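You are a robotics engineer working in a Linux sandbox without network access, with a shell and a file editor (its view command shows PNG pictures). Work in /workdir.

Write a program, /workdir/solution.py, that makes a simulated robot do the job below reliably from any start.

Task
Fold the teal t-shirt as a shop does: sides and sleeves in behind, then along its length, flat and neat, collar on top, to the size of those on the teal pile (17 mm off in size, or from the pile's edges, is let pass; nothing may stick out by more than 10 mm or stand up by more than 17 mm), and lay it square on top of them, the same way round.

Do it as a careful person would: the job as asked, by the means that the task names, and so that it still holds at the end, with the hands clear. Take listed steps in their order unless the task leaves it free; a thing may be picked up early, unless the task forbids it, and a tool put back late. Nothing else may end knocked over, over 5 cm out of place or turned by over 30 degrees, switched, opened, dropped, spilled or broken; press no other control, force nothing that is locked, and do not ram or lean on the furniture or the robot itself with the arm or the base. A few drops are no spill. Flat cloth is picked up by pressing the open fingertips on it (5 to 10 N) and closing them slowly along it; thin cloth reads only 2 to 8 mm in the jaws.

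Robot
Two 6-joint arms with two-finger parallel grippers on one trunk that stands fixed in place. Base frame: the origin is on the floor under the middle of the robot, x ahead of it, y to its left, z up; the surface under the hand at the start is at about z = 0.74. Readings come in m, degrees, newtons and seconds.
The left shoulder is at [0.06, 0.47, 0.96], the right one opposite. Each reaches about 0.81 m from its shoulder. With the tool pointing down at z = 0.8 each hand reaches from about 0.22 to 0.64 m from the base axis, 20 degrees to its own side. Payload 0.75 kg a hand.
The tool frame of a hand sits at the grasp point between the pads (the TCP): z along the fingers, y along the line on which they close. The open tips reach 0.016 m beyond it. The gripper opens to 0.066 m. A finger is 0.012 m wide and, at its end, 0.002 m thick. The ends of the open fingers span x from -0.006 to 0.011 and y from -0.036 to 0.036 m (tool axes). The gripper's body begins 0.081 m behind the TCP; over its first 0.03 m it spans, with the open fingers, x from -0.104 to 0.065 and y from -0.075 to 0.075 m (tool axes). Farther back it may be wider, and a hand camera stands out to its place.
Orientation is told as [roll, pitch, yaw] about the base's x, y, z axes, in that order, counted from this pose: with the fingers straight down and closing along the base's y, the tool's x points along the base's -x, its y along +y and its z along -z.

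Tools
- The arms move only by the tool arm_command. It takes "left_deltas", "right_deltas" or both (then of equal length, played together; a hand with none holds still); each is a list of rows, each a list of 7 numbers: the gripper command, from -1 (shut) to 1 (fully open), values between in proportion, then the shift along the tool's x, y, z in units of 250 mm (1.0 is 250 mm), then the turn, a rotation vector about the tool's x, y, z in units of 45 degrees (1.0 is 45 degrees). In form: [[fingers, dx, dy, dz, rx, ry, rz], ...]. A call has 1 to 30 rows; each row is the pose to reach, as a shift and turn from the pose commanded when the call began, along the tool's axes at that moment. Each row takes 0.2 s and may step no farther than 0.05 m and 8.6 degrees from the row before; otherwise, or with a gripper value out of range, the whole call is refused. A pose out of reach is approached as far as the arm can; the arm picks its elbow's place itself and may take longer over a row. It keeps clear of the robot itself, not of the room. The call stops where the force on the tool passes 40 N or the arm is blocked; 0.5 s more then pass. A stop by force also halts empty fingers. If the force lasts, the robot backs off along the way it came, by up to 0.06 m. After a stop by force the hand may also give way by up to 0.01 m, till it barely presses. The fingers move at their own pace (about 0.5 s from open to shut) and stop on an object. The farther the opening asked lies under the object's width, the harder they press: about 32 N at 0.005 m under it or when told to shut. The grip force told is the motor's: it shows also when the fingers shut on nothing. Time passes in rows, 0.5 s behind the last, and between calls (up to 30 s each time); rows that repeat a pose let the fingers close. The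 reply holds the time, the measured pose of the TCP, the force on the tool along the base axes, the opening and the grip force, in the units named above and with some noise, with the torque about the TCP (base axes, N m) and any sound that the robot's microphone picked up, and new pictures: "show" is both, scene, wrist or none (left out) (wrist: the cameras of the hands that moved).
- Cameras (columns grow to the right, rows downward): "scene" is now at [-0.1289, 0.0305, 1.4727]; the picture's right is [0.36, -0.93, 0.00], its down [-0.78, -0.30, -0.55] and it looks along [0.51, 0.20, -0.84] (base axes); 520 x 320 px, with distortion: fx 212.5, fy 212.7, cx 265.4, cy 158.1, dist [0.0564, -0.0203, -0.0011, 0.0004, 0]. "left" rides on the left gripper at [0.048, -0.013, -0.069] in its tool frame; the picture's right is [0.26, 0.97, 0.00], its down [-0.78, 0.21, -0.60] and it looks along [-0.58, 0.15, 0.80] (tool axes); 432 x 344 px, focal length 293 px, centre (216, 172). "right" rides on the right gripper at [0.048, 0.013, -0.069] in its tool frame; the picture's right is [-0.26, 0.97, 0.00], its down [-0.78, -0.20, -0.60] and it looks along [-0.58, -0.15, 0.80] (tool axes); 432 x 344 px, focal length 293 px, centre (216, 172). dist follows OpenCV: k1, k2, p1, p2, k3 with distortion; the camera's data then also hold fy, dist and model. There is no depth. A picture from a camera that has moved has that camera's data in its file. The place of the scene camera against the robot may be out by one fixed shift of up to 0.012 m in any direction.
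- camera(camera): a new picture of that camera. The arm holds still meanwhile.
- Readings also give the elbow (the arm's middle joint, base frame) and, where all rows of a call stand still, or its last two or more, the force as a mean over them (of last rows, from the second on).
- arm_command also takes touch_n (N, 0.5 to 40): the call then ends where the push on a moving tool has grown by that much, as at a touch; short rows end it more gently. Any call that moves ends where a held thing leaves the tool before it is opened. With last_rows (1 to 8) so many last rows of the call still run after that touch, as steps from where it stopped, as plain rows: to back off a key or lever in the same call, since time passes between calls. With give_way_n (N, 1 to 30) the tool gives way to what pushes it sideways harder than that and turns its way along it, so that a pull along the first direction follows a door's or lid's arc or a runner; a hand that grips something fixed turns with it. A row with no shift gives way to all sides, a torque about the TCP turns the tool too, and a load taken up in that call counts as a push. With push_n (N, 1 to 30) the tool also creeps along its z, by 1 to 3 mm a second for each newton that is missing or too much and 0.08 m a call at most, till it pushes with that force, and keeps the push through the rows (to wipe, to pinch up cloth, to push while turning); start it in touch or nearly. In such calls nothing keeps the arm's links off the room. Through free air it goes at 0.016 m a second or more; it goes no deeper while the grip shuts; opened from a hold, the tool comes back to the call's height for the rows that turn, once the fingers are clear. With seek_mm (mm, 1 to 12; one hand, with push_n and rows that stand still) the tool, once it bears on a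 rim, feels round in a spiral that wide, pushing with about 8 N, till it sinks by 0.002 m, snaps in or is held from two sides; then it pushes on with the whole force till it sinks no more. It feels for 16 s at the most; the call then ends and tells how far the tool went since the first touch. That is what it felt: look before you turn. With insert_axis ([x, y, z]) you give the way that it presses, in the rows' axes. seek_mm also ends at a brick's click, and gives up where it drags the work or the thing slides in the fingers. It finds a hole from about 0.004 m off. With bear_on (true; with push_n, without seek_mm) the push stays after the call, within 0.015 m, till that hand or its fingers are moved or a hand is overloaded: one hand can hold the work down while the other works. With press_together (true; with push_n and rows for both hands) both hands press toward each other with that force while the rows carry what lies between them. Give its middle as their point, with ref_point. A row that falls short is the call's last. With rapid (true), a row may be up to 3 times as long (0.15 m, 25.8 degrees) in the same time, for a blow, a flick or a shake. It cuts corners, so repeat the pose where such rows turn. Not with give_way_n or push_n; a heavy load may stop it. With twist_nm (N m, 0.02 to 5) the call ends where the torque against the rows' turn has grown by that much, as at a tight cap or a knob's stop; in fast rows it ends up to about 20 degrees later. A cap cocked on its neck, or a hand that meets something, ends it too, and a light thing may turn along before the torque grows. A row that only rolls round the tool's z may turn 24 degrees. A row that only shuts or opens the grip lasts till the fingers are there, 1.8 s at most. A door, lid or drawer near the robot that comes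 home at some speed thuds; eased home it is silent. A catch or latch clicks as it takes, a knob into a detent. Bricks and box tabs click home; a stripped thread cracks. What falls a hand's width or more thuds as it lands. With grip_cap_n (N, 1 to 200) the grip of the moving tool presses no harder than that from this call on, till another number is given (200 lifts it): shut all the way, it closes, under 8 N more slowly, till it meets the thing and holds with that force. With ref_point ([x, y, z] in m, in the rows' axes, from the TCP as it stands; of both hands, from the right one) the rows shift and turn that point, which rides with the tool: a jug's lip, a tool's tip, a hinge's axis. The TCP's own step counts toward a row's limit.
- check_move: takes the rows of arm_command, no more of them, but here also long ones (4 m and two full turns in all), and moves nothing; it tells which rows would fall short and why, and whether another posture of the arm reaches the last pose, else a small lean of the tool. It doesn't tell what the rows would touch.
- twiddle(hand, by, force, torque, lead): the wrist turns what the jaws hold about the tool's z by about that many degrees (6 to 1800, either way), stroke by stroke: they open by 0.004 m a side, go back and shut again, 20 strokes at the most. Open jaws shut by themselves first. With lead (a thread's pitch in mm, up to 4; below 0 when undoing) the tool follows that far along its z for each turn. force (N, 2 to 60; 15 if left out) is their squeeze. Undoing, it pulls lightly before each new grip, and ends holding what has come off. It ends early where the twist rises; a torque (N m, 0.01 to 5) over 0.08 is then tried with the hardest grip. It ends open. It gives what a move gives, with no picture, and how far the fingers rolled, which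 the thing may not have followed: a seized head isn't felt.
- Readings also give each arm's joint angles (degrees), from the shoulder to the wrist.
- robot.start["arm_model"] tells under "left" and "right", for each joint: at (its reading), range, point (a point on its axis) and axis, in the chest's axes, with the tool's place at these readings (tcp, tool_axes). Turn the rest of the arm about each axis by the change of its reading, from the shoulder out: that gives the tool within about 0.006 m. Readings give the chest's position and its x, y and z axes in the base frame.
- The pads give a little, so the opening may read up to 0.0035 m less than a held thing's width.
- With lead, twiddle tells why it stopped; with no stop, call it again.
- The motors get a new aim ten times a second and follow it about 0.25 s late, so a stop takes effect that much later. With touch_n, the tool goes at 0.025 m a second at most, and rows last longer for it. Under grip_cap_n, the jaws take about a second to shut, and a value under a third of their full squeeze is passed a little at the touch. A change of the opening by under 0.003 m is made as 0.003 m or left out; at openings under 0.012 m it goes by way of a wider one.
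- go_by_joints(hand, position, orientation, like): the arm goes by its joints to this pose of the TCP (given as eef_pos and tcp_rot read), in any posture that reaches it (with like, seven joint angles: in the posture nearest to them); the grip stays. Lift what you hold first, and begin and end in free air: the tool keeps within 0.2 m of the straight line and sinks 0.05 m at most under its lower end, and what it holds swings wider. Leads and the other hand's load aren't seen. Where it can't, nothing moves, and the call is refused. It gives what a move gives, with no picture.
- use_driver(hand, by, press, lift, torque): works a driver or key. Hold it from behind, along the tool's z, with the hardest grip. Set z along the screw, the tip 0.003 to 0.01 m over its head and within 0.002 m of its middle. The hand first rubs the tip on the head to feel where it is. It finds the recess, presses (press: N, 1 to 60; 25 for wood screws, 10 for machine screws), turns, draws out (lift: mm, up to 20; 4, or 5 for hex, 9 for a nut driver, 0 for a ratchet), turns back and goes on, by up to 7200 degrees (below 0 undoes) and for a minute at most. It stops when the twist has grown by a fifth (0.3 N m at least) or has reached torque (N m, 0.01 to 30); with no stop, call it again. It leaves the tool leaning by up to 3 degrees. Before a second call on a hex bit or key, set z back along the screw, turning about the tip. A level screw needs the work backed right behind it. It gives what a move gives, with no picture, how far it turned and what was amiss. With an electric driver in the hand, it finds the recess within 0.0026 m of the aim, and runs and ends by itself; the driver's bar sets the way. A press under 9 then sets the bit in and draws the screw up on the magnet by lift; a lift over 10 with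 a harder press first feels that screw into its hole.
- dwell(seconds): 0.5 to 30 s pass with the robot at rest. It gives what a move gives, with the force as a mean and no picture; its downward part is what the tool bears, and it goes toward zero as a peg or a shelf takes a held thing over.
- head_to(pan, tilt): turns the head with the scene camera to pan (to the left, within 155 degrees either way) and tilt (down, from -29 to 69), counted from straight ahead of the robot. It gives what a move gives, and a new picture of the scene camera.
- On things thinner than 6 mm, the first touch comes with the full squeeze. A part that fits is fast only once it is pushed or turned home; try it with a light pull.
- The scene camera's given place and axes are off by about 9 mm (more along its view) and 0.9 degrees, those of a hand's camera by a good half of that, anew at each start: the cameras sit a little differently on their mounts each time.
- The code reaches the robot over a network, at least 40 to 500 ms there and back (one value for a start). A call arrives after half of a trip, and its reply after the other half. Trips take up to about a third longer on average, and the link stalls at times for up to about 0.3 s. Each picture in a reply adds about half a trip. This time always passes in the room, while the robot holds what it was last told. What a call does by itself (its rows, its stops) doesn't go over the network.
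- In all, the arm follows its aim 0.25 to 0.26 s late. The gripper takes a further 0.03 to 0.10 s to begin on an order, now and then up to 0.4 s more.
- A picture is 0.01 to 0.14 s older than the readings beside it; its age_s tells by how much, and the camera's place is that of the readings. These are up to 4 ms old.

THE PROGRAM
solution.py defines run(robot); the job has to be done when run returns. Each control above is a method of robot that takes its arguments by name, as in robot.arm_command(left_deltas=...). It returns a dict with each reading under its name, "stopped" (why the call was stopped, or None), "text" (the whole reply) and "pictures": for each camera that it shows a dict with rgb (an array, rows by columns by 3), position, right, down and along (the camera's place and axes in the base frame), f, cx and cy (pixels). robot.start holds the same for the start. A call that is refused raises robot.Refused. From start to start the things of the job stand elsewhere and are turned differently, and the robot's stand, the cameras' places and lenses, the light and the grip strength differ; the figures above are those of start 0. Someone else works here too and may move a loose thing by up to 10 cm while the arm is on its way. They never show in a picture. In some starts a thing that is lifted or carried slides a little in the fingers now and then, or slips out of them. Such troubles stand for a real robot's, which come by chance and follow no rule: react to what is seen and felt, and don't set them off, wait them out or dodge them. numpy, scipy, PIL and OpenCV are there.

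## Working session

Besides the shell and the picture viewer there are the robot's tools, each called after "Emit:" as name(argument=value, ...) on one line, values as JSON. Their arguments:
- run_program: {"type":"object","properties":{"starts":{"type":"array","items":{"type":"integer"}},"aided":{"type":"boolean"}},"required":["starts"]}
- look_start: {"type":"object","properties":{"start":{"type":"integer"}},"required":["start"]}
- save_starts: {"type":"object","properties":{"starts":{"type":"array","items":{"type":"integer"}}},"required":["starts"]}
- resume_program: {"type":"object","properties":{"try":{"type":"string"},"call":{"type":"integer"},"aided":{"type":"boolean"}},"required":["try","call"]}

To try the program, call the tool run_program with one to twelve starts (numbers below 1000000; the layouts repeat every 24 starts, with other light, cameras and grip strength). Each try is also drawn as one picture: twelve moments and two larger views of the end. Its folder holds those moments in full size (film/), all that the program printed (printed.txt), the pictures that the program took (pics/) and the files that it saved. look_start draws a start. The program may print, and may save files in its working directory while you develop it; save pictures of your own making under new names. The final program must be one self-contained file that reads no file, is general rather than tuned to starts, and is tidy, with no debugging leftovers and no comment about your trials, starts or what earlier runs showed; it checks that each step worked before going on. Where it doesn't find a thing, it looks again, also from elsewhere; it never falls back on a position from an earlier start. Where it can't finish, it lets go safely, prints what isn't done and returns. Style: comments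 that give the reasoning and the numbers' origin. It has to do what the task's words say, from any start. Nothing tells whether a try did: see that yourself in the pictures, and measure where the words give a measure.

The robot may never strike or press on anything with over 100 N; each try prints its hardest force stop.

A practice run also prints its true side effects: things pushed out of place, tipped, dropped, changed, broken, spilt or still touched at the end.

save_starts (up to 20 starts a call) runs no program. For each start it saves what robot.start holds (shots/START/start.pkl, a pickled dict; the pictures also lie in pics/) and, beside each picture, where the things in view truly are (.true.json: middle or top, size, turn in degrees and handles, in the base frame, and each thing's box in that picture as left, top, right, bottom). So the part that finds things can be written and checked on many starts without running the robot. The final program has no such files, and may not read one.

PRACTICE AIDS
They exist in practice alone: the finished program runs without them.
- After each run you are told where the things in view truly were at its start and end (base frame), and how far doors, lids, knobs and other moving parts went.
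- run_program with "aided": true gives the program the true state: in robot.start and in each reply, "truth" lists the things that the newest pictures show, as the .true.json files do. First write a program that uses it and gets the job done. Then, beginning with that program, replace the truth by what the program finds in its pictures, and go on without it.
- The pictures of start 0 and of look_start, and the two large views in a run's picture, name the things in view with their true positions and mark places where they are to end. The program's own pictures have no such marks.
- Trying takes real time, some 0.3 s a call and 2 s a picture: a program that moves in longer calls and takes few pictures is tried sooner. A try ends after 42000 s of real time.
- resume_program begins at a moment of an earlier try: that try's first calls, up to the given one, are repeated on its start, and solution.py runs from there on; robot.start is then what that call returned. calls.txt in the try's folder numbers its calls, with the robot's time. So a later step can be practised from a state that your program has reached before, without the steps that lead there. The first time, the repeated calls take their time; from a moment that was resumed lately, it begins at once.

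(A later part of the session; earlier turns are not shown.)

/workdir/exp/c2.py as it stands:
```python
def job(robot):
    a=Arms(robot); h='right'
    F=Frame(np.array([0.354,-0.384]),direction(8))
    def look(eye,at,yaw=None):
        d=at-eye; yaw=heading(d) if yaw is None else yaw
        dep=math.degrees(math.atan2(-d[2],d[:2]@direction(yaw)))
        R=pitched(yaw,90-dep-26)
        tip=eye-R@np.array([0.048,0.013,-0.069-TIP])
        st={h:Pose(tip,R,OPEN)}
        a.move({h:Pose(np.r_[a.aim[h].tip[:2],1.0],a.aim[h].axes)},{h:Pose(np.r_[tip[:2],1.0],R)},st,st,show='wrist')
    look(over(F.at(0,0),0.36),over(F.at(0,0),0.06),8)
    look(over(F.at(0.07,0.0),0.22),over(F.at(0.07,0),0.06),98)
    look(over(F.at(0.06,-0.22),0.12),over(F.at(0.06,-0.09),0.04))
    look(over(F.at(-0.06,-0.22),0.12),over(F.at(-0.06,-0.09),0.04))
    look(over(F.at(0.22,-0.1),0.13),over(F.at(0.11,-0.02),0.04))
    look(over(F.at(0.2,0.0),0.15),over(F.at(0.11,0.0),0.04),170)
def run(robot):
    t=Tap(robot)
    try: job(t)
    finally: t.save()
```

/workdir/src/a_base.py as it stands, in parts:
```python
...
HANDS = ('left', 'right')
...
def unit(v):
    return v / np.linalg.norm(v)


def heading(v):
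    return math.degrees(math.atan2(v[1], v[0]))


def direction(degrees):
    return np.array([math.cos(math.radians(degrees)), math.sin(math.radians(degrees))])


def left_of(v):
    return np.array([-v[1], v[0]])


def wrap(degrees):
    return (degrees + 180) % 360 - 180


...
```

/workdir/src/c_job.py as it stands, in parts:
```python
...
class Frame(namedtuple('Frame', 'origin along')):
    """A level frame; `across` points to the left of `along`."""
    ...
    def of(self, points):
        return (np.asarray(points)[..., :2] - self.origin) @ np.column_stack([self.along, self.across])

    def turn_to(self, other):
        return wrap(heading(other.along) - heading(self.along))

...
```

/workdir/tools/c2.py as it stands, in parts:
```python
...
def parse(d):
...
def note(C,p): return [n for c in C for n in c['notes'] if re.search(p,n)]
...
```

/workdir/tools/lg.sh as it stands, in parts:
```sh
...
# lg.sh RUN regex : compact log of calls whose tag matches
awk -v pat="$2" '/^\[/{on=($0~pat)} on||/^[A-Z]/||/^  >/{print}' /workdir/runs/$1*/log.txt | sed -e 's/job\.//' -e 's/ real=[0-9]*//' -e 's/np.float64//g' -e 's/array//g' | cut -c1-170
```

View /tmp/a.png

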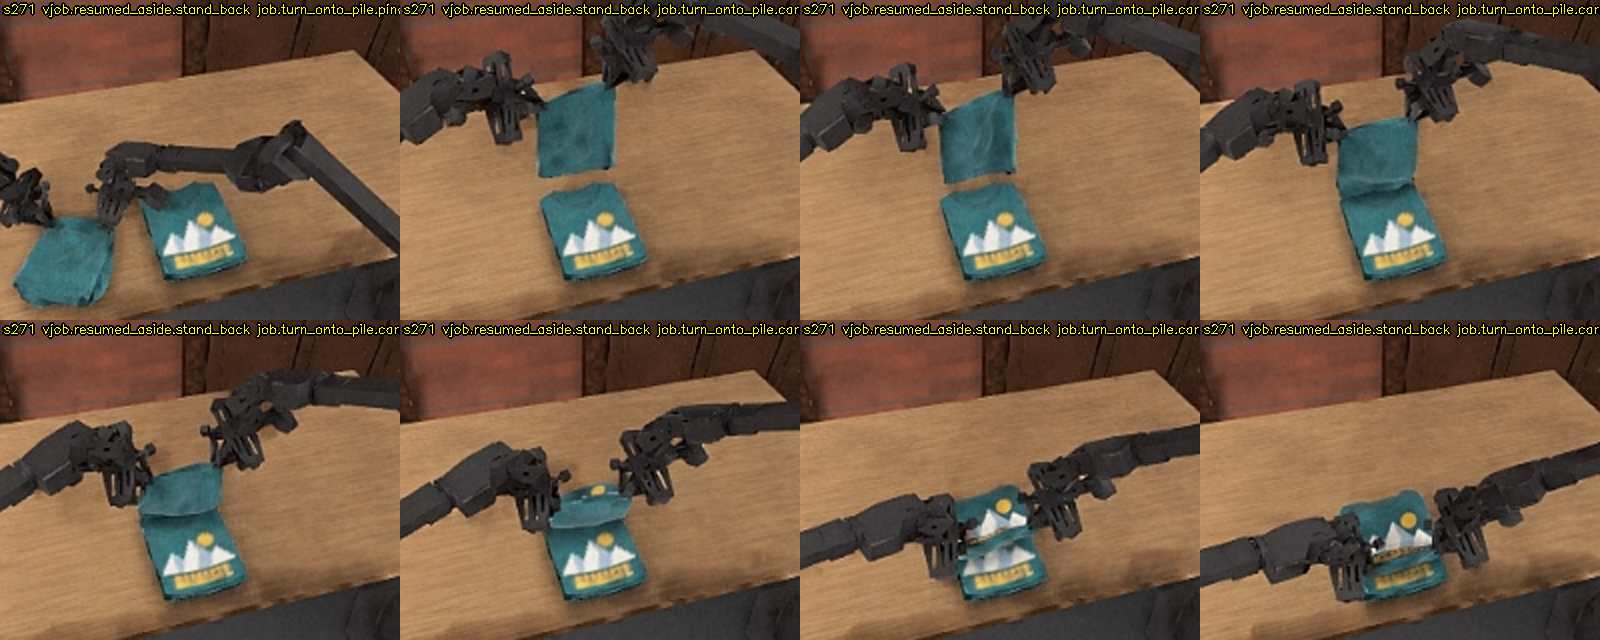

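View /tmp/b.png

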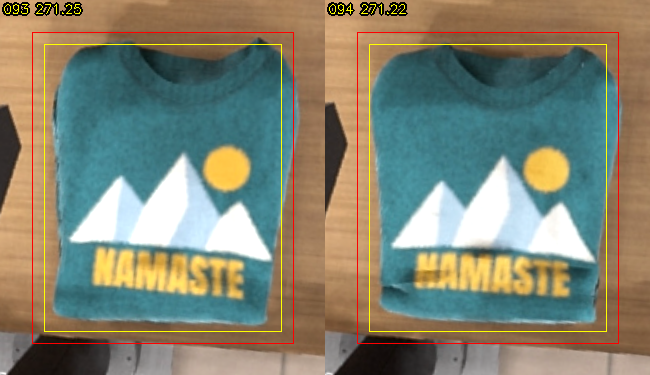

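```bash
cd /workdir && cat > tools/c3.py <<'EOF'
exec(open('tools/c2.py').read().split("if __name__")[0])
R=[]
for run in sys.argv[1:]:
  for d in sorted(glob.glob(f'/workdir/runs/{run}_start*')):
    try: C=parse(d)
    except FileNotFoundError: continue
    t=note(C,'TELL patted') or note(C,'TELL laid')
    if not t: continue
    m=re.match(r'TELL \w+ (\[.*?\]) (\S+) (\[\[.*\]\]) (\S+)',t[-1]); pc,yaw,cs,top=[ast.literal_eval(x) for x in m.groups()]
    P=Frame(np.array(pc[:2]),direction(yaw+90))
    k=[i for i,c in enumerate(C) if 'turn_onto_pile.pinch!' in c['tag']][-1]
    rect=[n for c in C[:k] for n in c['notes'] if 'rectangle' in n][-1]; x,y,h,ln,w=map(float,re.search(r'F\((.*?),(.*?),(\S+?)\) (\S+) (\S+)$',rect).groups())
    S=Frame(np.array([x,y]),direction(h))
    x,y,h=map(float,re.search(r'F\((.*?),(.*?),(\S+?)\)',[n for c in C[:k] for n in c['notes'] if '> folded' in n][-1]).groups()); Pseen=Frame(np.array([x,y]),direction(h))
    cu={h:np.array(re.search(r'-> \[(.*)\]',[n for c in C[:k] for n in c['notes'] if 'corner_close_up '+h in n][-1]).group(1).split(),float) for h in HANDS}
    def grip(i):
        l,r=[[c[h][0] for c in C[:i+1] if h in c][-1] for h in HANDS]; return Frame((l+r)[:2]/2,-left_of(unit((l-r)[:2])))
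    G=grip(k); e=[i for i,c in enumerate(C) if 'turn_onto_pile.carry' in c['tag']][-1]; E=grip(e)
    pre=[c for c in C[:k] if 'turn_onto' not in c['tag'] and 'oc' in c][-1]
    cs=np.array(cs)[:,:2]; cr=cs[cs[:,0]<0]; co=cs[cs[:,0]>0]; cr=cr[np.argsort(-cr[:,1])]
    row=dict(delta=S.turn_to(G),dcorner=wrap(heading(-left_of(cu['left']-cu['right']))-heading(S.along)),npre=1000*G.of(pre['neck'])[1],n0=1000*G.of(C[k]['neck'])[1],n1=1000*E.of(C[e]['neck'])[1],
      endturn=P.turn_to(E),endlat=1000*P.of(E.origin)[1],endalong=1000*P.of(E.origin)[0],pileerr_a=1000*P.of(Pseen.origin)[0],pileerr_c=1000*P.of(Pseen.origin)[1],goff=1000*S.of(G.origin)[1],gin=1000*(S.of(G.origin)[0]-ln/2),gin2=1000*G.of((cu['left']+cu['right'])/2)[0],
      crease_turn=wrap(heading(-left_of(cr[0]-cr[1]))),crease_lat=cr[:,1].mean(),crease_al=cr[:,0].mean(),collar_lat=co[:,1].mean(),neck_al=1000*P.of(C[e+1]['neck'])[0],ln=1000*ln)
    R.append(row); print(d[-12:],' '.join(f'{k}={v:.0f}' for k,v in row.items()))
D={k:np.array([r[k] for r in R]) for k in R[0]}
print({k:(round(v.mean(),1),round(v.std(),1)) for k,v in D.items()})
def fit(y,*xs):
    Y=eval(y,dict(D)); X=np.column_stack([np.ones(len(Y))]+[eval(x,dict(D)) for x in xs]); b=np.linalg.lstsq(X,Y,rcond=None)[0]; r=Y-X@b
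    se=np.sqrt(np.diag(np.linalg.inv(X.T@X))*r.var()); print(y,'sd',round(Y.std(),1),'->',round(r.std(),1),{n:f'{v:.2f}±{s:.2f}' for n,v,s in zip(('1',)+xs,b,se)})
fit('n1-n0','delta'); fit('n1-npre','delta'); fit('collar_lat-crease_lat','delta','endturn'); fit('collar_lat-crease_lat','delta','dcorner','endturn','goff'); fit('crease_turn','endturn','delta','dcorner'); fit('crease_lat','endlat','goff'); fit('crease_lat','pileerr_c','goff'); fit('crease_al','endalong','gin','gin2'); fit('crease_al','pileerr_a'); fit('neck_al-crease_al','ln')
EOF
python3 tools/c3.py 086 087 088 089 | sed 's/np.float64//g'
```

```text
086_start200 delta=-4 dcorner=-0 npre=-27 n0=-24 n1=-15 endturn=-1 endlat=4 endalong=-82 pileerr_a=-2 pileerr_c=8 goff=-14 gin=-17 gin2=7 crease_turn=0 crease_lat=2 crease_al=-106 collar_lat=4 neck_al=96 ln=234
086_start201 delta=-3 dcorner=-1 npre=0 n0=8 n1=5 endturn=-3 endlat=0 endalong=-76 pileerr_a=2 pileerr_c=0 goff=-11 gin=-16 gin2=8 crease_turn=-6 crease_lat=4 crease_al=-104 collar_lat=-6 neck_al=96 ln=228
086_start202 delta=-2 dcorner=0 npre=8 n0=19 n1=13 endturn=1 endlat=-0 endalong=-81 pileerr_a=-2 pileerr_c=1 goff=-5 gin=-11 gin2=9 crease_turn=2 crease_lat=-2 crease_al=-104 collar_lat=4 neck_al=99 ln=222
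086_start203 delta=-8 dcorner=-3 npre=-22 n0=-14 n1=-13 endturn=0 endlat=-2 endalong=-77 pileerr_a=1 pileerr_c=-1 goff=-3 gin=-10 gin2=6 crease_turn=-4 crease_lat=2 crease_al=-104 collar_lat=6 neck_al=106 ln=226
086_start204 delta=-0 dcorner=2 npre=9 n0=15 n1=19 endturn=2 endlat=4 endalong=-80 pileerr_a=-2 pileerr_c=-1 goff=3 gin=-9 gin2=9 crease_turn=4 crease_lat=2 crease_al=-108 collar_lat=22 neck_al=96 ln=221
086_start205 delta=-4 dcorner=-2 npre=-16 n0=-8 n1=-1 endturn=-2 endlat=0 endalong=-72 pileerr_a=2 pileerr_c=-2 goff=-1 gin=-13 gin2=7 crease_turn=-1 crease_lat=4 crease_al=-96 collar_lat=-4 neck_al=113 ln=226
086_start206 delta=3 dcorner=2 npre=18 n0=18 n1=16 endturn=-0 endlat=0 endalong=-77 pileerr_a=2 pileerr_c=-0 goff=-5 gin=-21 gin2=7 crease_turn=3 crease_lat=-9 crease_al=-118 collar_lat=16 neck_al=96 ln=230
086_start208 delta=1 dcorner=0 npre=12 n0=19 n1=16 endturn=0 endlat=-1 endalong=-78 pileerr_a=1 pileerr_c=-1 goff=-3 gin=-15 gin2=7 crease_turn=3 crease_lat=-2 crease_al=-104 collar_lat=4 neck_al=107 ln=225
086_start209 delta=-4 dcorner=-2 npre=-1 n0=1 n1=16 endturn=1 endlat=-4 endalong=-75 pileerr_a=2 pileerr_c=-2 goff=-7 gin=-14 gin2=8 crease_turn=2 crease_lat=-8 crease_al=-102 collar_lat=6 neck_al=103 ln=222
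086_start210 delta=-6 dcorner=-3 npre=-2 n0=8 n1=11 endturn=0 endlat=-4 endalong=-75 pileerr_a=3 pileerr_c=-6 goff=-1 gin=-18 gin2=8 crease_turn=-1 crease_lat=-1 crease_al=-104 collar_lat=-2 neck_al=102 ln=238
086_start211 delta=-4 dcorner=-2 npre=-21 n0=-15 n1=1 endturn=1 endlat=1 endalong=-77 pileerr_a=2 pileerr_c=-3 goff=6 gin=-11 gin2=7 crease_turn=1 crease_lat=2 crease_al=-104 collar_lat=5 neck_al=101 ln=225
087_start216 delta=-3 dcorner=-1 npre=-27 n0=-19 n1=-25 endturn=2 endlat=5 endalong=-75 pileerr_a=1 pileerr_c=0 goff=2 gin=-13 gin2=9 crease_turn=1 crease_lat=-6 crease_al=-98 collar_lat=6 neck_al=102 ln=226
087_start217 delta=-1 dcorner=0 npre=-8 n0=2 n1=-0 endturn=1 endlat=5 endalong=-78 pileerr_a=1 pileerr_c=-3 goff=7 gin=-11 gin2=8 crease_turn=3 crease_lat=-0 crease_al=-110 collar_lat=0 neck_al=89 ln=210
087_start218 delta=2 dcorner=2 npre=23 n0=26 n1=19 endturn=-1 endlat=2 endalong=-79 pileerr_a=-1 pileerr_c=0 goff=-4 gin=-14 gin2=8 crease_turn=2 crease_lat=2 crease_al=-104 collar_lat=-3 neck_al=106 ln=226
087_start219 delta=-6 dcorner=-1 npre=-18 n0=-9 n1=-18 endturn=0 endlat=2 endalong=-80 pileerr_a=-1 pileerr_c=0 goff=0 gin=-6 gin2=7 crease_turn=-2 crease_lat=4 crease_al=-107 collar_lat=-12 neck_al=99 ln=214
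087_start224 delta=-5 dcorner=-1 npre=-12 n0=-5 n1=-6 endturn=-1 endlat=4 endalong=-82 pileerr_a=-2 pileerr_c=7 goff=-13 gin=-9 gin2=7 crease_turn=-1 crease_lat=2 crease_al=-110 collar_lat=-0 neck_al=95 ln=223
087_start225 delta=-4 dcorner=-2 npre=8 n0=18 n1=27 endturn=-1 endlat=-6 endalong=-78 pileerr_a=1 pileerr_c=-1 goff=-12 gin=-17 gin2=8 crease_turn=6 crease_lat=-8 crease_al=-108 collar_lat=7 neck_al=89 ln=235
087_start227 delta=-7 dcorner=-3 npre=-29 n0=-24 n1=-26 endturn=0 endlat=1 endalong=-76 pileerr_a=3 pileerr_c=-2 goff=-3 gin=-8 gin2=7 crease_turn=-4 crease_lat=6 crease_al=-98 collar_lat=-2 neck_al=105 ln=221
087_start228 delta=-5 dcorner=-2 npre=-10 n0=2 n1=15 endturn=0 endlat=2 endalong=-81 pileerr_a=-2 pileerr_c=-2 goff=8 gin=-3 gin2=6 crease_turn=1 crease_lat=6 crease_al=-101 collar_lat=7 neck_al=108 ln=222
087_start230 delta=3 dcorner=3 npre=17 n0=22 n1=19 endturn=-1 endlat=1 endalong=-76 pileerr_a=2 pileerr_c=-1 goff=-5 gin=-18 gin2=7 crease_turn=3 crease_lat=-4 crease_al=-103 collar_lat=6 neck_al=99 ln=224
087_start231 delta=1 dcorner=2 npre=4 n0=10 n1=2 endturn=-3 endlat=7 endalong=-79 pileerr_a=-4 pileerr_c=1 goff=1 gin=-2 gin2=7 crease_turn=-2 crease_lat=14 crease_al=-102 collar_lat=-1 neck_al=107 ln=221
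087_start234 delta=-2 dcorner=-1 npre=-12 n0=-2 n1=-8 endturn=1 endlat=-6 endalong=-77 pileerr_a=2 pileerr_c=-3 goff=-5 gin=-19 gin2=8 crease_turn=3 crease_lat=-4 crease_al=-106 collar_lat=-9 neck_al=102 ln=229
087_start235 delta=-8 dcorner=-3 npre=-30 n0=-24 n1=-22 endturn=1 endlat=1 endalong=-77 pileerr_a=2 pileerr_c=-3 goff=7 gin=-12 gin2=8 crease_turn=-2 crease_lat=2 crease_al=-102 collar_lat=6 neck_al=104 ln=219
088_start242 delta=-1 dcorner=1 npre=11 n0=21 n1=32 endturn=-2 endlat=2 endalong=-77 pileerr_a=-1 pileerr_c=0 goff=-4 gin=-12 gin2=6 crease_turn=6 crease_lat=-10 crease_al=-112 collar_lat=12 neck_al=104 ln=223
088_start243 delta=-7 dcorner=-3 npre=-19 n0=-11 n1=1 endturn=-0 endlat=3 endalong=-78 pileerr_a=1 pileerr_c=-4 goff=5 gin=-8 gin2=6 crease_turn=-4 crease_lat=4 crease_al=-104 collar_lat=-4 neck_al=98 ln=225
088_start245 delta=-5 dcorner=-3 npre=-10 n0=-9 n1=-13 endturn=0 endlat=-3 endalong=-78 pileerr_a=1 pileerr_c=-1 goff=-6 gin=-22 gin2=8 crease_turn=-1 crease_lat=-2 crease_al=-102 collar_lat=-2 neck_al=106 ln=238
088_start248 delta=-4 dcorner=0 npre=-13 n0=-4 n1=1 endturn=-2 endlat=2 endalong=-80 pileerr_a=-1 pileerr_c=5 goff=-13 gin=-12 gin2=6 crease_turn=-1 crease_lat=-4 crease_al=-108 collar_lat=5 neck_al=97 ln=228
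088_start249 delta=-4 dcorner=-2 npre=-11 n0=1 n1=-9 endturn=-1 endlat=-0 endalong=-77 pileerr_a=1 pileerr_c=-0 goff=-8 gin=-0 gin2=7 crease_turn=-5 crease_lat=4 crease_al=-100 collar_lat=-4 neck_al=107 ln=226
088_start251 delta=-9 dcorner=-4 npre=-26 n0=-14 n1=-11 endturn=1 endlat=-0 endalong=-80 pileerr_a=0 pileerr_c=0 goff=-6 gin=-11 gin2=8 crease_turn=-2 crease_lat=-2 crease_al=-106 collar_lat=2 neck_al=98 ln=223
088_start253 delta=2 dcorner=1 npre=12 n0=19 n1=23 endturn=1 endlat=-4 endalong=-75 pileerr_a=3 pileerr_c=-4 goff=1 gin=-16 gin2=8 crease_turn=4 crease_lat=-4 crease_al=-106 collar_lat=8 neck_al=101 ln=224
088_start255 delta=-3 dcorner=-1 npre=3 n0=13 n1=28 endturn=-1 endlat=4 endalong=-80 pileerr_a=-3 pileerr_c=0 goff=2 gin=-6 gin2=5 crease_turn=3 crease_lat=6 crease_al=-94 collar_lat=-6 neck_al=108 ln=231
088_start257 delta=-10 dcorner=-6 npre=-26 n0=-21 n1=-46 endturn=2 endlat=3 endalong=-78 pileerr_a=3 pileerr_c=-1 goff=3 gin=-16 gin2=8 crease_turn=-10 crease_lat=-2 crease_al=-102 collar_lat=8 neck_al=124 ln=214
089_start264 delta=-2 dcorner=-1 npre=-9 n0=-1 n1=-0 endturn=-1 endlat=3 endalong=-77 pileerr_a=1 pileerr_c=-1 goff=3 gin=-16 gin2=9 crease_turn=-1 crease_lat=4 crease_al=-110 collar_lat=-6 neck_al=97 ln=222
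089_start265 delta=-1 dcorner=0 npre=-2 n0=3 n1=5 endturn=2 endlat=-1 endalong=-81 pileerr_a=-0 pileerr_c=-4 goff=2 gin=-10 gin2=6 crease_turn=6 crease_lat=-12 crease_al=-112 collar_lat=24 neck_al=92 ln=216
089_start268 delta=-1 dcorner=2 npre=8 n0=7 n1=-1 endturn=1 endlat=-4 endalong=-71 pileerr_a=9 pileerr_c=-5 goff=1 gin=-21 gin2=8 crease_turn=0 crease_lat=-10 crease_al=-101 collar_lat=-5 neck_al=108 ln=225
089_start270 delta=-2 dcorner=-0 npre=-6 n0=-4 n1=-21 endturn=-0 endlat=-2 endalong=-77 pileerr_a=2 pileerr_c=1 goff=-12 gin=-15 gin2=7 crease_turn=-5 crease_lat=0 crease_al=-103 collar_lat=-15 neck_al=100 ln=222
089_start271 delta=-6 dcorner=-3 npre=-25 n0=-15 n1=-4 endturn=-1 endlat=-2 endalong=-76 pileerr_a=2 pileerr_c=-0 goff=-10 gin=-21 gin2=7 crease_turn=-1 crease_lat=0 crease_al=-93 collar_lat=-21 neck_al=113 ln=229
089_start276 delta=-3 dcorner=-1 npre=-1 n0=3 n1=7 endturn=1 endlat=5 endalong=-82 pileerr_a=-3 pileerr_c=-1 goff=4 gin=-8 gin2=7 crease_turn=1 crease_lat=3 crease_al=-106 collar_lat=14 neck_al=88 ln=222
089_start278 delta=-0 dcorner=0 npre=13 n0=15 n1=22 endturn=-0 endlat=0 endalong=-76 pileerr_a=3 pileerr_c=-1 goff=-4 gin=-18 gin2=7 crease_turn=4 crease_lat=-10 crease_al=-106 collar_lat=2 neck_al=99 ln=221
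089_start279 delta=-3 dcorner=-0 npre=-3 n0=9 n1=8 endturn=-2 endlat=4 endalong=-79 pileerr_a=-3 pileerr_c=0 goff=-2 gin=-5 gin2=7 crease_turn=1 crease_lat=0 crease_al=-100 collar_lat=-16 neck_al=114 ln=216
089_start280 delta=-4 dcorner=-2 npre=-8 n0=2 n1=16 endturn=0 endlat=-3 endalong=-76 pileerr_a=1 pileerr_c=-3 goff=-4 gin=-13 gin2=7 crease_turn=4 crease_lat=-9 crease_al=-102 collar_lat=4 neck_al=108 ln=222
089_start281 delta=-3 dcorner=-0 npre=1 n0=8 n1=13 endturn=1 endlat=-4 endalong=-79 pileerr_a=-0 pileerr_c=-1 goff=-10 gin=-13 gin2=9 crease_turn=1 crease_lat=0 crease_al=-108 collar_lat=6 neck_al=108 ln=224
089_start282 delta=-6 dcorner=-3 npre=-19 n0=-4 n1=-1 endturn=1 endlat=-4 endalong=-76 pileerr_a=4 pileerr_c=-5 goff=-1 gin=-16 gin2=9 crease_turn=2 crease_lat=-7 crease_al=-104 collar_lat=0 neck_al=104 ln=227
089_start283 delta=-4 dcorner=-1 npre=-19 n0=-14 n1=6 endturn=-0 endlat=4 endalong=-79 pileerr_a=-0 pileerr_c=-3 goff=6 gin=-18 gin2=8 crease_turn=4 crease_lat=0 crease_al=-106 collar_lat=12 neck_al=101 ln=224
{'delta': ((-3.2), (3.1)), 'dcorner': ((-0.9), (1.8)), 'npre': ((-6.4), (14.3)), 'n0': ((0.6), (13.8)), 'n1': ((2.3), (16.4)), 'endturn': ((-0.1), (1.3)), 'endlat': ((0.4), (3.2)), 'endalong': ((-77.7), (2.5)), 'pileerr_a': ((0.6), (2.3)), 'pileerr_c': ((-1.0), (2.7)), 'goff': ((-2.5), (5.9)), 'gin': ((-12.9), (5.2)), 'gin2': ((7.4), (1.0)), 'crease_turn': ((0.5), (3.4)), 'crease_lat': ((-1.0), (5.4)), 'crease_al': ((-104.3), (4.6)), 'collar_lat': ((1.8), (9.0)), 'neck_al': ((102.2), (6.9)), 'ln': ((224.4), (5.7))}
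n1-n0 sd 8.9 -> 8.9 {'1': '1.12±1.92', 'delta': '-0.16±0.43'}
n1-npre sd 10.1 -> 10.0 {'1': '6.99±2.16', 'delta': '-0.54±0.49'}
collar_lat-crease_lat sd 12.0 -> 9.8 {'1': '7.30±2.15', 'delta': '1.33±0.49', 'endturn': '5.06±1.19'}
collar_lat-crease_lat sd 12.0 -> 9.6 {'1': '6.40±2.76', 'delta': '1.25±1.29', 'dcorner': '0.20±2.22', 'endturn': '5.88±1.33', 'goff': '-0.36±0.28'}
crease_turn sd 3.4 -> 2.6 {'1': '2.76±0.74', 'endturn': '0.68±0.32', 'delta': '0.74±0.35', 'dcorner': '-0.08±0.60'}
crease_lat sd 5.4 -> 4.6 {'1': '-1.35±0.78', 'endlat': '0.87±0.23', 'goff': '0.01±0.12'}
crease_lat sd 5.4 -> 4.7 {'1': '1.36±0.95', 'pileerr_c': '1.14±0.33', 'goff': '0.50±0.15'}
crease_al sd 4.6 -> 4.1 {'1': '-27.63±23.83', 'endalong': '0.91±0.29', 'gin': '0.30±0.14', 'gin2': '-0.28±0.67'}
crease_al sd 4.6 -> 4.6 {'1': '-104.44±0.72', 'pileerr_a': '0.21±0.30'}
neck_al-crease_al sd 5.4 -> 5.3 {'1': '248.37±31.42', 'ln': '-0.19±0.14'}
```

```bash
cd /workdir && ls && ls runs | tail -20 && wc -l src/*.py && cat build.sh && df -h . | tail -1
```

```text
__pycache__
build.sh
exp
log.txt
pics
runs
shots
solution.py
src
src_old44
src_old62
src_old64
src_old65
src_old68
src_old69
src_old70
src_old73
src_old84
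src_old86
src_old87
src_old88
src_old89
start0
tools
v
090_start249
090_start255
090_start257
090_start268
090_start279
090_start283
091_start249
091_start255
091_start257
091_start270
091_start279
091_start283
092_start249
092_start255
092_start257
092_start270
092_start279
092_start283
093_start271
094_start271
  220 src/a_base.py
  174 src/b_vision.py
  870 src/c_job.py
  122 src/z_dev.py
 1386 total
#!/bin/bash
cd /workdir; cat src/a_base.py src/b_vision.py src/c_job.py src/z_dev.py exp/$1.py > solution.py; python3 -m py_compile solution.py && python3 -m pyflakes solution.py 2>/dev/null | grep -v "unused\|multiple" ; rm -f /tmp/variant_$1_*
/dev/vda        252G  6.1G   76G   8% /
```

```bash
cd /workdir && cat src/a_base.py
```

```text
"""Folds the teal t-shirt as a shop does and lays it square on the teal pile.

The heap is shaken out by its sleeves and laid crosswise on its face, collar to the left. Both sides are
folded onto its back, then the hem half over them. Lifted by its crease, the folded shirt turns over
onto the pile, collar on top. That takes both hands, and the left one does not reach the pile where it
stands, so the pile is slid to the middle of the table for it and pushed back afterward.

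Lengths are in metres and angles in degrees, in the base frame; heights count from the table.
"""
import math
import re
from collections import namedtuple

import cv2
import numpy as np
from scipy.optimize import least_squares
from scipy.spatial.transform import Rotation
from scipy.stats import siegelslopes

HANDS = ('left', 'right')
SIDE = {'left': 1, 'right': -1}
SHOULDER = {hand: np.array([0.06, 0.47 * SIDE[hand], 0.96]) for hand in HANDS}
TABLE = 0.74
TIP = 0.016          # the fingertips reach this far beyond the TCP
WRIST = 0.2 + TIP    # from the wrist to the fingertips
OPEN = 0.066
AHEAD = np.array([1.0, 0.0])
UP = np.array([0.0, 0.0, 1.0])

# Where a hand is to be: its fingertips, its tool axes and its opening (None keeps it).
Pose = namedtuple('Pose', 'tip axes gap', defaults=[None])


class Trouble(Exception):
    """A step did not work."""


# ---------------------------------------------------------------- geometry

def unit(v):
    return v / np.linalg.norm(v)


def heading(v):
    return math.degrees(math.atan2(v[1], v[0]))


def direction(degrees):
    return np.array([math.cos(math.radians(degrees)), math.sin(math.radians(degrees))])


def left_of(v):
    return np.array([-v[1], v[0]])


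def wrap(degrees):
    return (degrees + 180) % 360 - 180


def over(xy, height):
    """The point at this height over the table."""
    return np.array([xy[0], xy[1], TABLE + height])


def tool_axes(roll_pitch_yaw):
    return Rotation.from_euler('xyz', roll_pitch_yaw, degrees=True).as_matrix() @ np.diag([-1.0, 1.0, -1.0])


def leaned(axes, toward, degrees):
    """The same tool with its wrist leaning toward a level direction."""
    return Rotation.from_rotvec(np.append(left_of(toward), 0) * math.radians(degrees)).as_matrix() @ axes


def pitched(yaw, degrees=0.0):
    """Fingers pointing down and this far ahead; the two fingertips stay level."""
    return leaned(tool_axes([0, 0, yaw]), -direction(yaw), degrees)


def bearing(hand, point):
    return heading(np.asarray(point)[:2] - SHOULDER[hand][:2])


def posture(hand, tip, axes):
    """The span from shoulder to wrist (m), the shoulder's dip, the wrist's bend and the last joint's twist.

    From the arm model: the upper arm is 0.306 m long and cranked by 11.3 degrees, and the forearm is 0.3 m long.
    """
    wrist = tip - WRIST * axes[:, 2] - SHOULDER[hand]
    span = np.linalg.norm(wrist)
    dip = math.acos(wrist[2] / span) - math.acos(min(1.0, (0.3058 ** 2 + span ** 2 - 0.3 ** 2) / (2 * 0.3058 * span)))
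    forearm = unit(wrist - 0.3058 * np.append(math.sin(dip) * unit(wrist[:2]), math.cos(dip)))
    hinge = np.cross(forearm, axes[:, 2])
    return (span, math.degrees(dip) - 11.3, math.degrees(math.acos(np.clip(forearm @ axes[:, 2], -1, 1))),
            math.degrees(math.atan2(hinge @ axes[:, 0], hinge @ axes[:, 1])))


def twist(hand, pose):
    return posture(hand, pose.tip, pose.axes)[3]


def slack(hand, tip, axes):
    """How far a pose is inside the arm's reach (m; a degree at a joint counts as a millimetre).

    The shoulder dips by 70 degrees and the wrist bends by 126; 3 degrees of each are kept in hand.
    """
    span, dip, bend, _ = posture(hand, tip, axes)
    return min(0.6 - span, 0.001 * (67 - dip), 0.001 * (123 - bend))


def reaching(hand, tip, axes, least=0.0, gap=None):
    """The pose with the least lean toward the hand's shoulder that is within reach."""
    tip = np.asarray(tip, float)
    back = -direction(bearing(hand, tip))
    # Of the poses that reach, max takes the first.
    return max((Pose(tip, leaned(axes, back, lean), gap) for lean in np.arange(least, 80, 2.0)),
               key=lambda pose: min(slack(hand, tip, pose.axes), 0.004))


def raised(station, rise):
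    """The poses of a station, {hand: Pose}, this much higher."""
    return {hand: reaching(hand, pose.tip + rise * UP, pose.axes, gap=pose.gap) for hand, pose in station.items()}


def pressing(hand, tip, yaw, pitch, toward, roll):
    """Tool axes, rolled toward a direction, that reach by pitching more, which keeps the fingertips level."""
    sign = 1 if abs(wrap(bearing(hand, tip) - yaw)) <= 90 else -1
    # Pressing aims some 15 mm beyond the table; of the pitches that reach there, max takes the first.
    return max((leaned(pitched(yaw, tried), toward, roll) for tried in np.arange(pitch, 52 * sign, 2.0 * sign)),
               key=lambda axes: min(slack(hand, tip + 0.015 * axes[:, 2], axes), 0.001))


# ---------------------------------------------------------------- motion

class Arms:
    """Moves the hands along lines between poses and keeps the newest readings."""

    def __init__(self, robot):
        self.robot = robot
        self.reading = robot.start
        self.aim = {hand: self.pose(hand)._replace(gap=OPEN) for hand in HANDS}

    def pose(self, hand):
        axes = tool_axes(self.reading[hand + '_tcp_rot'])
        return Pose(np.array(self.reading[hand + '_eef_pos']) + TIP * axes[:, 2], axes)

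    def tip(self, hand):
        return self.pose(hand).tip

    def gap(self, hand):
        return self.reading[hand + '_finger_gap']

    def holds(self, hand):
        """Shut on nothing the jaws read 0; a mere edge of cloth reads 0.5 mm, a big wad still under 20 mm."""
        return 0.0002 < self.gap(hand) < 0.02

    def move(self, *stations, step=0.048, turn=8.4, **options):
        """Goes through the stations, each {hand: Pose}, by at most step (m) and turn (degrees) a row."""
        hands = list(stations[0])
        rows = {hand: [self.aim[hand]] for hand in hands}
        for station in stations:
            legs = {hand: self._leg(hand, rows[hand][-1], station[hand]) for hand in hands}
            count = max(1, *(math.ceil(max(length / step, angle / turn)) for length, angle, _ in legs.values()))
            for hand in hands:
                rows[hand] += [legs[hand][2](i / count) for i in range(1, count + 1)]
        show = options.pop('show', 'none')
        total = len(rows[hands[0]]) - 1
        # A call takes 30 rows; the fast turns of free moves are kept under half a turn a call.
        most = 30 if 'push_n' in options else 21
        for first in range(0, total, most):
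            last = min(first + most, total)
            deltas = {hand + '_deltas': [self._row(rows[hand][first], pose) for pose in rows[hand][first + 1:last + 1]]
                      for hand in hands}
            self.reading = self.robot.arm_command(**deltas, **options, show=show if last == total else 'none')
            shortfall = {hand: float(metres) for hand, metres in
                         re.findall(r'(left|right) hand out of reach.*?short by ([\d.]+) m', self.reading['text'])}
            # Falling short by no more than the arms sag anyway does no harm, but at the robot's body a call ends.
            cut_short = (self.reading['stopped'] or "robot's body" in self.reading['text']
                         or max(shortfall.values(), default=0) > 0.02)
            for hand in hands:
                self.aim[hand] = rows[hand][last]
                if cut_short or shortfall.get(hand, 0) > 0.008 or 'push_n' in options:
                    # Such a call ends elsewhere than its rows say, and the next one counts from there.
                    self.aim[hand] = self.pose(hand)._replace(gap=self.aim[hand].gap)
            if cut_short:
                return False
        return True

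    def free(self, hand, pose):
        """Gets a hand that was stopped back to a pose in free air: up and open first, then by its joints."""
        stuck = self.pose(hand)
        self.move({hand: Pose(stuck.tip - 0.03 * stuck.axes[:, 2] + 0.08 * UP, stuck.axes, OPEN)})
        angles = Rotation.from_matrix(pose.axes @ np.diag([-1.0, 1.0, -1.0])).as_euler('xyz', degrees=True)
        self.reading = self.robot.go_by_joints(hand=hand, position=(pose.tip - TIP * pose.axes[:, 2]).tolist(),
                                               orientation=angles.tolist(), like=[0, 0, 0, 90, 0, 60, 0])
        self.aim[hand] = pose
        if self.reading['stopped']:
            raise Trouble('a hand is stuck')

    @staticmethod
    def _leg(hand, start, end):
        """Length, turn and course of the straight way of the TCP between two poses."""
        begin = start.tip - TIP * start.axes[:, 2]
        shift = end.tip - TIP * end.axes[:, 2] - begin
        spin = Rotation.from_matrix(start.axes.T @ end.axes).as_rotvec()
        turn = twist(hand, start) - twist(hand, end) + bearing(hand, end.tip) - bearing(hand, start.tip)
        if np.sign(turn) * math.degrees((start.axes @ spin)[2]) < -120:
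            spin *= 1 - 2 * math.pi / np.linalg.norm(spin)      # the short way round would pass the joint's end
        opening = 0.0 if end.gap is None else end.gap - start.gap

        def at(share):
            axes = start.axes @ Rotation.from_rotvec(spin * share).as_matrix()
            return Pose(begin + shift * share + TIP * axes[:, 2], axes, start.gap + opening * share)
        return np.linalg.norm(shift), math.degrees(np.linalg.norm(spin)), at

    @staticmethod
    def _row(origin, pose):
        shift = origin.axes.T @ (pose.tip - origin.tip - TIP * (pose.axes - origin.axes)[:, 2])
        spin = Rotation.from_matrix(origin.axes.T @ pose.axes).as_rotvec(degrees=True)
        return [float(v) for v in (np.clip(2 * pose.gap / OPEN - 1, -1, 1), *(shift / 0.25), *(spin / 45))]
```

```bash
cd /workdir && cat src/b_vision.py
```

```text
# ---------------------------------------------------------------- pictures

class View:
    """A picture with its camera, corrected by a turn and a shift in the camera's own axes."""

    def __init__(self, picture, correction=np.zeros(6)):
        self.picture = picture
        self.rgb = np.asarray(picture['rgb'], np.float32)
        axes = np.column_stack([picture['right'], picture['down'], picture['along']])
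        self.eye = np.array(picture['position']) + axes @ correction[3:]
        self.axes = axes @ Rotation.from_rotvec(correction[:3]).as_matrix()

    def pixels(self, points):
        p = self.picture
        local = (points - self.eye) @ self.axes
        depth = np.maximum(local[..., 2], 1e-3)
        x, y = np.clip(local[..., 0] / depth, -2, 2), np.clip(local[..., 1] / depth, -2, 2)
        k1, k2, p1, p2, k3 = p.get('dist', (0, 0, 0, 0, 0))
        r2 = x * x + y * y
        radial = np.maximum(1 + r2 * (k1 + r2 * (k2 + r2 * k3)), 0.8)
        u = x * radial + 2 * p1 * x * y + p2 * (r2 + 2 * x * x)
        v = y * radial + 2 * p2 * x * y + p1 * (r2 + 2 * y * y)
        return np.stack([u * p['f'] + p['cx'], v * p.get('fy', p['f']) + p['cy']], -1)

    def colours(self, grid, height):
        """The picture laid out on a grid of (x, y) places at this height; black where it ends."""
        points = np.concatenate([grid, np.full(grid.shape[:2] + (1,), TABLE + height)], -1)
        at = self.pixels(points).astype(np.float32)
        return cv2.remap(self.rgb, at[..., 0], at[..., 1], cv2.INTER_LINEAR)

    def patches(self, grid, height, without=None):
        """The outlines of the teal patches on a grid, as (x, y) points, largest first.

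        What the solid with the corners `without` covers in the picture is left out.
        """
        cell = grid[1, 0, 0] - grid[0, 0, 0]
        teal = tealness(self.colours(grid, height))
        if without is not None:
            rays = without - self.eye
            cover = self.eye[:2] + rays[:, :2] * ((TABLE + height - self.eye[2]) / rays[:, 2:])
            cv2.fillConvexPoly(teal, cv2.convexHull(cells_of(cover, grid)), -1.0)
        sure = cv2.morphologyEx((teal > 0.07).astype(np.uint8), cv2.MORPH_OPEN, np.ones((3, 3)))
        # The edge lies half way from wood to cloth; the grey robot does too, so only next to sure cloth.
        mask = (cv2.dilate(sure, np.ones((5, 5))) > 0) & (teal > -0.03)
        contours, _ = cv2.findContours(mask.astype(np.uint8), cv2.RETR_EXTERNAL, cv2.CHAIN_APPROX_NONE)
        contours = sorted(contours, key=cv2.contourArea, reverse=True)
        return [grid[c[:, 0, 1], c[:, 0, 0]] for c in contours if cv2.contourArea(c) * cell ** 2 > 1e-4]


def grid_round(centre, reach, cell):
    """Places (x, y) in rows and columns, out to reach on each side of centre."""
    xs, ys = (np.arange(c - r, c + r, cell) for c, r in zip(centre, np.broadcast_to(reach, 2)))
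    return np.stack(np.meshgrid(xs, ys, indexing='ij'), -1)


def cells_of(places, grid):
    """The column and the row of each place on a grid, as OpenCV takes them."""
    cells = np.round((places - grid[0, 0]) / (grid[1, 0, 0] - grid[0, 0, 0]))
    return np.ascontiguousarray(cells[:, ::-1], np.int32)


def tealness(rgb):
    """About +0.2 on the cloth, -0.25 on wood and 0 on the robot, in light and in shadow."""
    return (np.minimum(rgb[..., 1], rgb[..., 2]) - rgb[..., 0]) / (rgb.sum(-1) + 10)


def area(outline):
    return cv2.contourArea(cv2.convexHull(outline.astype(np.float32)))


def dent(outline, stretch):
    """How deep a stretch of an outline lies inside its convex hull."""
    hull = cv2.convexHull(outline.astype(np.float32))
    return max((cv2.pointPolygonTest(hull, tuple(point), True) for point in stretch), default=0.0)


def farthest(points, way, band=0.002):
    """The middle of the points that lie farthest along a direction."""
    if not len(points):
        raise Trouble('a part of the shirt is not in view')
    along = points @ way
    return points[along >= along.max() - band].mean(0)


def edge(outline, outward, middle, reach):
    """A point on the outline's straight edge and its normal, from the stretch within reach of middle."""
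    along = left_of(outward)
    places = (outline - middle) @ along
    rim = [farthest(outline[near], outward, 0.001) for near in
           (np.abs(places - place) < 0.003 for place in np.arange(-reach, reach, 0.005)) if near.any()]
    if len(rim) < 8:
        raise Trouble('an edge of the shirt is not in view')
    x, y = ((np.array(rim) - middle) @ np.column_stack([along, outward])).T
    slope, offset = siegelslopes(y, x)          # by medians first, so a hand before the edge does no harm
    close = np.abs(y - offset - slope * x) <= max(0.005, np.median(np.abs(y - offset - slope * x)))
    slope, offset = np.polyfit(x[close], y[close], 1)
    return middle + offset * outward, unit(outward - slope * along)


def printed_area(view, outline, height):
    """How much of what lies well within an outline is not teal (m2)."""
    grid = grid_round((outline.min(0) + outline.max(0)) / 2, np.ptp(outline, axis=0) / 2 + 0.01, 0.002)
    inside = cv2.fillPoly(np.zeros(grid.shape[:2], np.uint8), [cells_of(outline, grid)], 1)
    well_inside = cv2.erode(inside, np.ones((15, 15))) > 0
    return np.sum(well_inside & (tealness(view.colours(grid, height)) < 0.04)) * 0.002 ** 2


def white_hills(view, outline, height):
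    """The places (4 mm2 each) of each print of white hills, 55 cm2 in size, that lies within an outline."""
    grid = grid_round((outline.min(0) + outline.max(0)) / 2, np.ptp(outline, axis=0) / 2 + 0.05, 0.002)
    inside = cv2.fillConvexPoly(np.zeros(grid.shape[:2], np.uint8), cv2.convexHull(cells_of(outline, grid)), 1)
    rgb = view.colours(grid, height)
    # In blue light the white is twice as bright as the cloth, the wood and the print's yellow.
    cloth, white = np.percentile(rgb[inside > 0, 2], (50, 97))
    _, labels = cv2.connectedComponents((rgb[..., 2] > (cloth + white) / 2).astype(np.uint8))
    sizes = np.bincount(labels[inside > 0])
    found = [grid[(labels == label) & (tealness(rgb) < 0.09)] for label in np.flatnonzero(sizes > 600) if label]
    return [hills for hills in found if 800 < len(hills) < 2000]


def visible_tip(pose):
    """The last 5 mm of the fingers are too thin for the scene camera; their middle lies at tool x = 2.5 mm."""
    return pose.tip + pose.axes @ np.array([0.0025, 0.0, -0.005])


def fingertip_pixel(view, empty, pose):
    """Where the shut fingers end in a scene picture, or None; empty is that picture without the hands."""
    expected, behind = view.pixels(np.array([visible_tip(pose), pose.tip - 0.03 * pose.axes[:, 2]]))
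    pointing = unit(expected - behind)
    offsets = np.stack(np.meshgrid(*[np.arange(-16, 16, 0.2)] * 2), -1)
    at = (expected + offsets).astype(np.float32)
    now, before = (cv2.remap(v.rgb, at[..., 0], at[..., 1], cv2.INTER_LINEAR) for v in (view, empty))
    if np.mean(tealness(before) < -0.05) < 0.9:
        return None
    ratio = now[..., 0] / (before[..., 0] + 1)
    # Half way from the wood's brightness to the black fingers'.
    dark = ratio < (np.percentile(ratio, 75) + np.percentile(ratio, 3)) / 2
    count, labels, stats, _ = cv2.connectedComponentsWithStats(dark.astype(np.uint8))
    if count < 2 or np.percentile(ratio, 3) > 0.55:
        return None
    end = farthest(offsets[labels == 1 + np.argmax(stats[1:, cv2.CC_STAT_AREA])], pointing, 0.8)
    return expected + end if np.abs(end).max() < 13 else None


def scene_correction(picture, tips, pixels):
    """The camera's turn and shift that bring the fingertips to their pixels.

    The residuals are weighed by what is stated of them: the arms read to about a pixel, and the
    camera is off by about 0.9 degrees and, with its fixed shift, by about 12 mm.
    """
    spread = np.array([math.radians(0.7)] * 3 + [0.009] * 3)

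    def residuals(scaled):
        return np.append(View(picture, scaled * spread).pixels(tips) - pixels, scaled)
    return least_squares(residuals, np.zeros(6), loss='soft_l1', f_scale=2.0).x * spread


def wrist_correction(pictures, pose):
    """The hand camera's shift across its view that puts the shut fingertips at their peak in its pictures."""
    # The fingers ride with the camera, so they alone are dark in every picture.
    bright = cv2.GaussianBlur(np.max([np.asarray(p['rgb'], np.float32).max(-1) for p in pictures], 0), (0, 0), 1.0)
    view = View(pictures[-1])
    peak = pose.tip + 0.0085 * pose.axes[:, 0]      # the corner of the fingers' end that faces the camera
    expected = view.pixels(peak)
    u, v = np.round(expected).astype(int)
    window = bright[v - 60:v + 70, u - 70:u + 70].astype(np.uint8)
    dark = cv2.threshold(window, 0, 1, cv2.THRESH_BINARY_INV | cv2.THRESH_OTSU)[1]
    _, labels, stats, _ = cv2.connectedComponentsWithStats(dark)
    rows, columns = np.nonzero(labels == 1 + np.argmax(stats[1:, cv2.CC_STAT_AREA]))
    found = farthest(np.column_stack([columns + u - 70, rows + v - 60]), np.array([0, -1]), 2)
    depth = (peak - view.eye) @ view.axes[:, 2]
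    return np.array([0, 0, 0, *((expected - found) * depth / view.picture['f']), 0])
```

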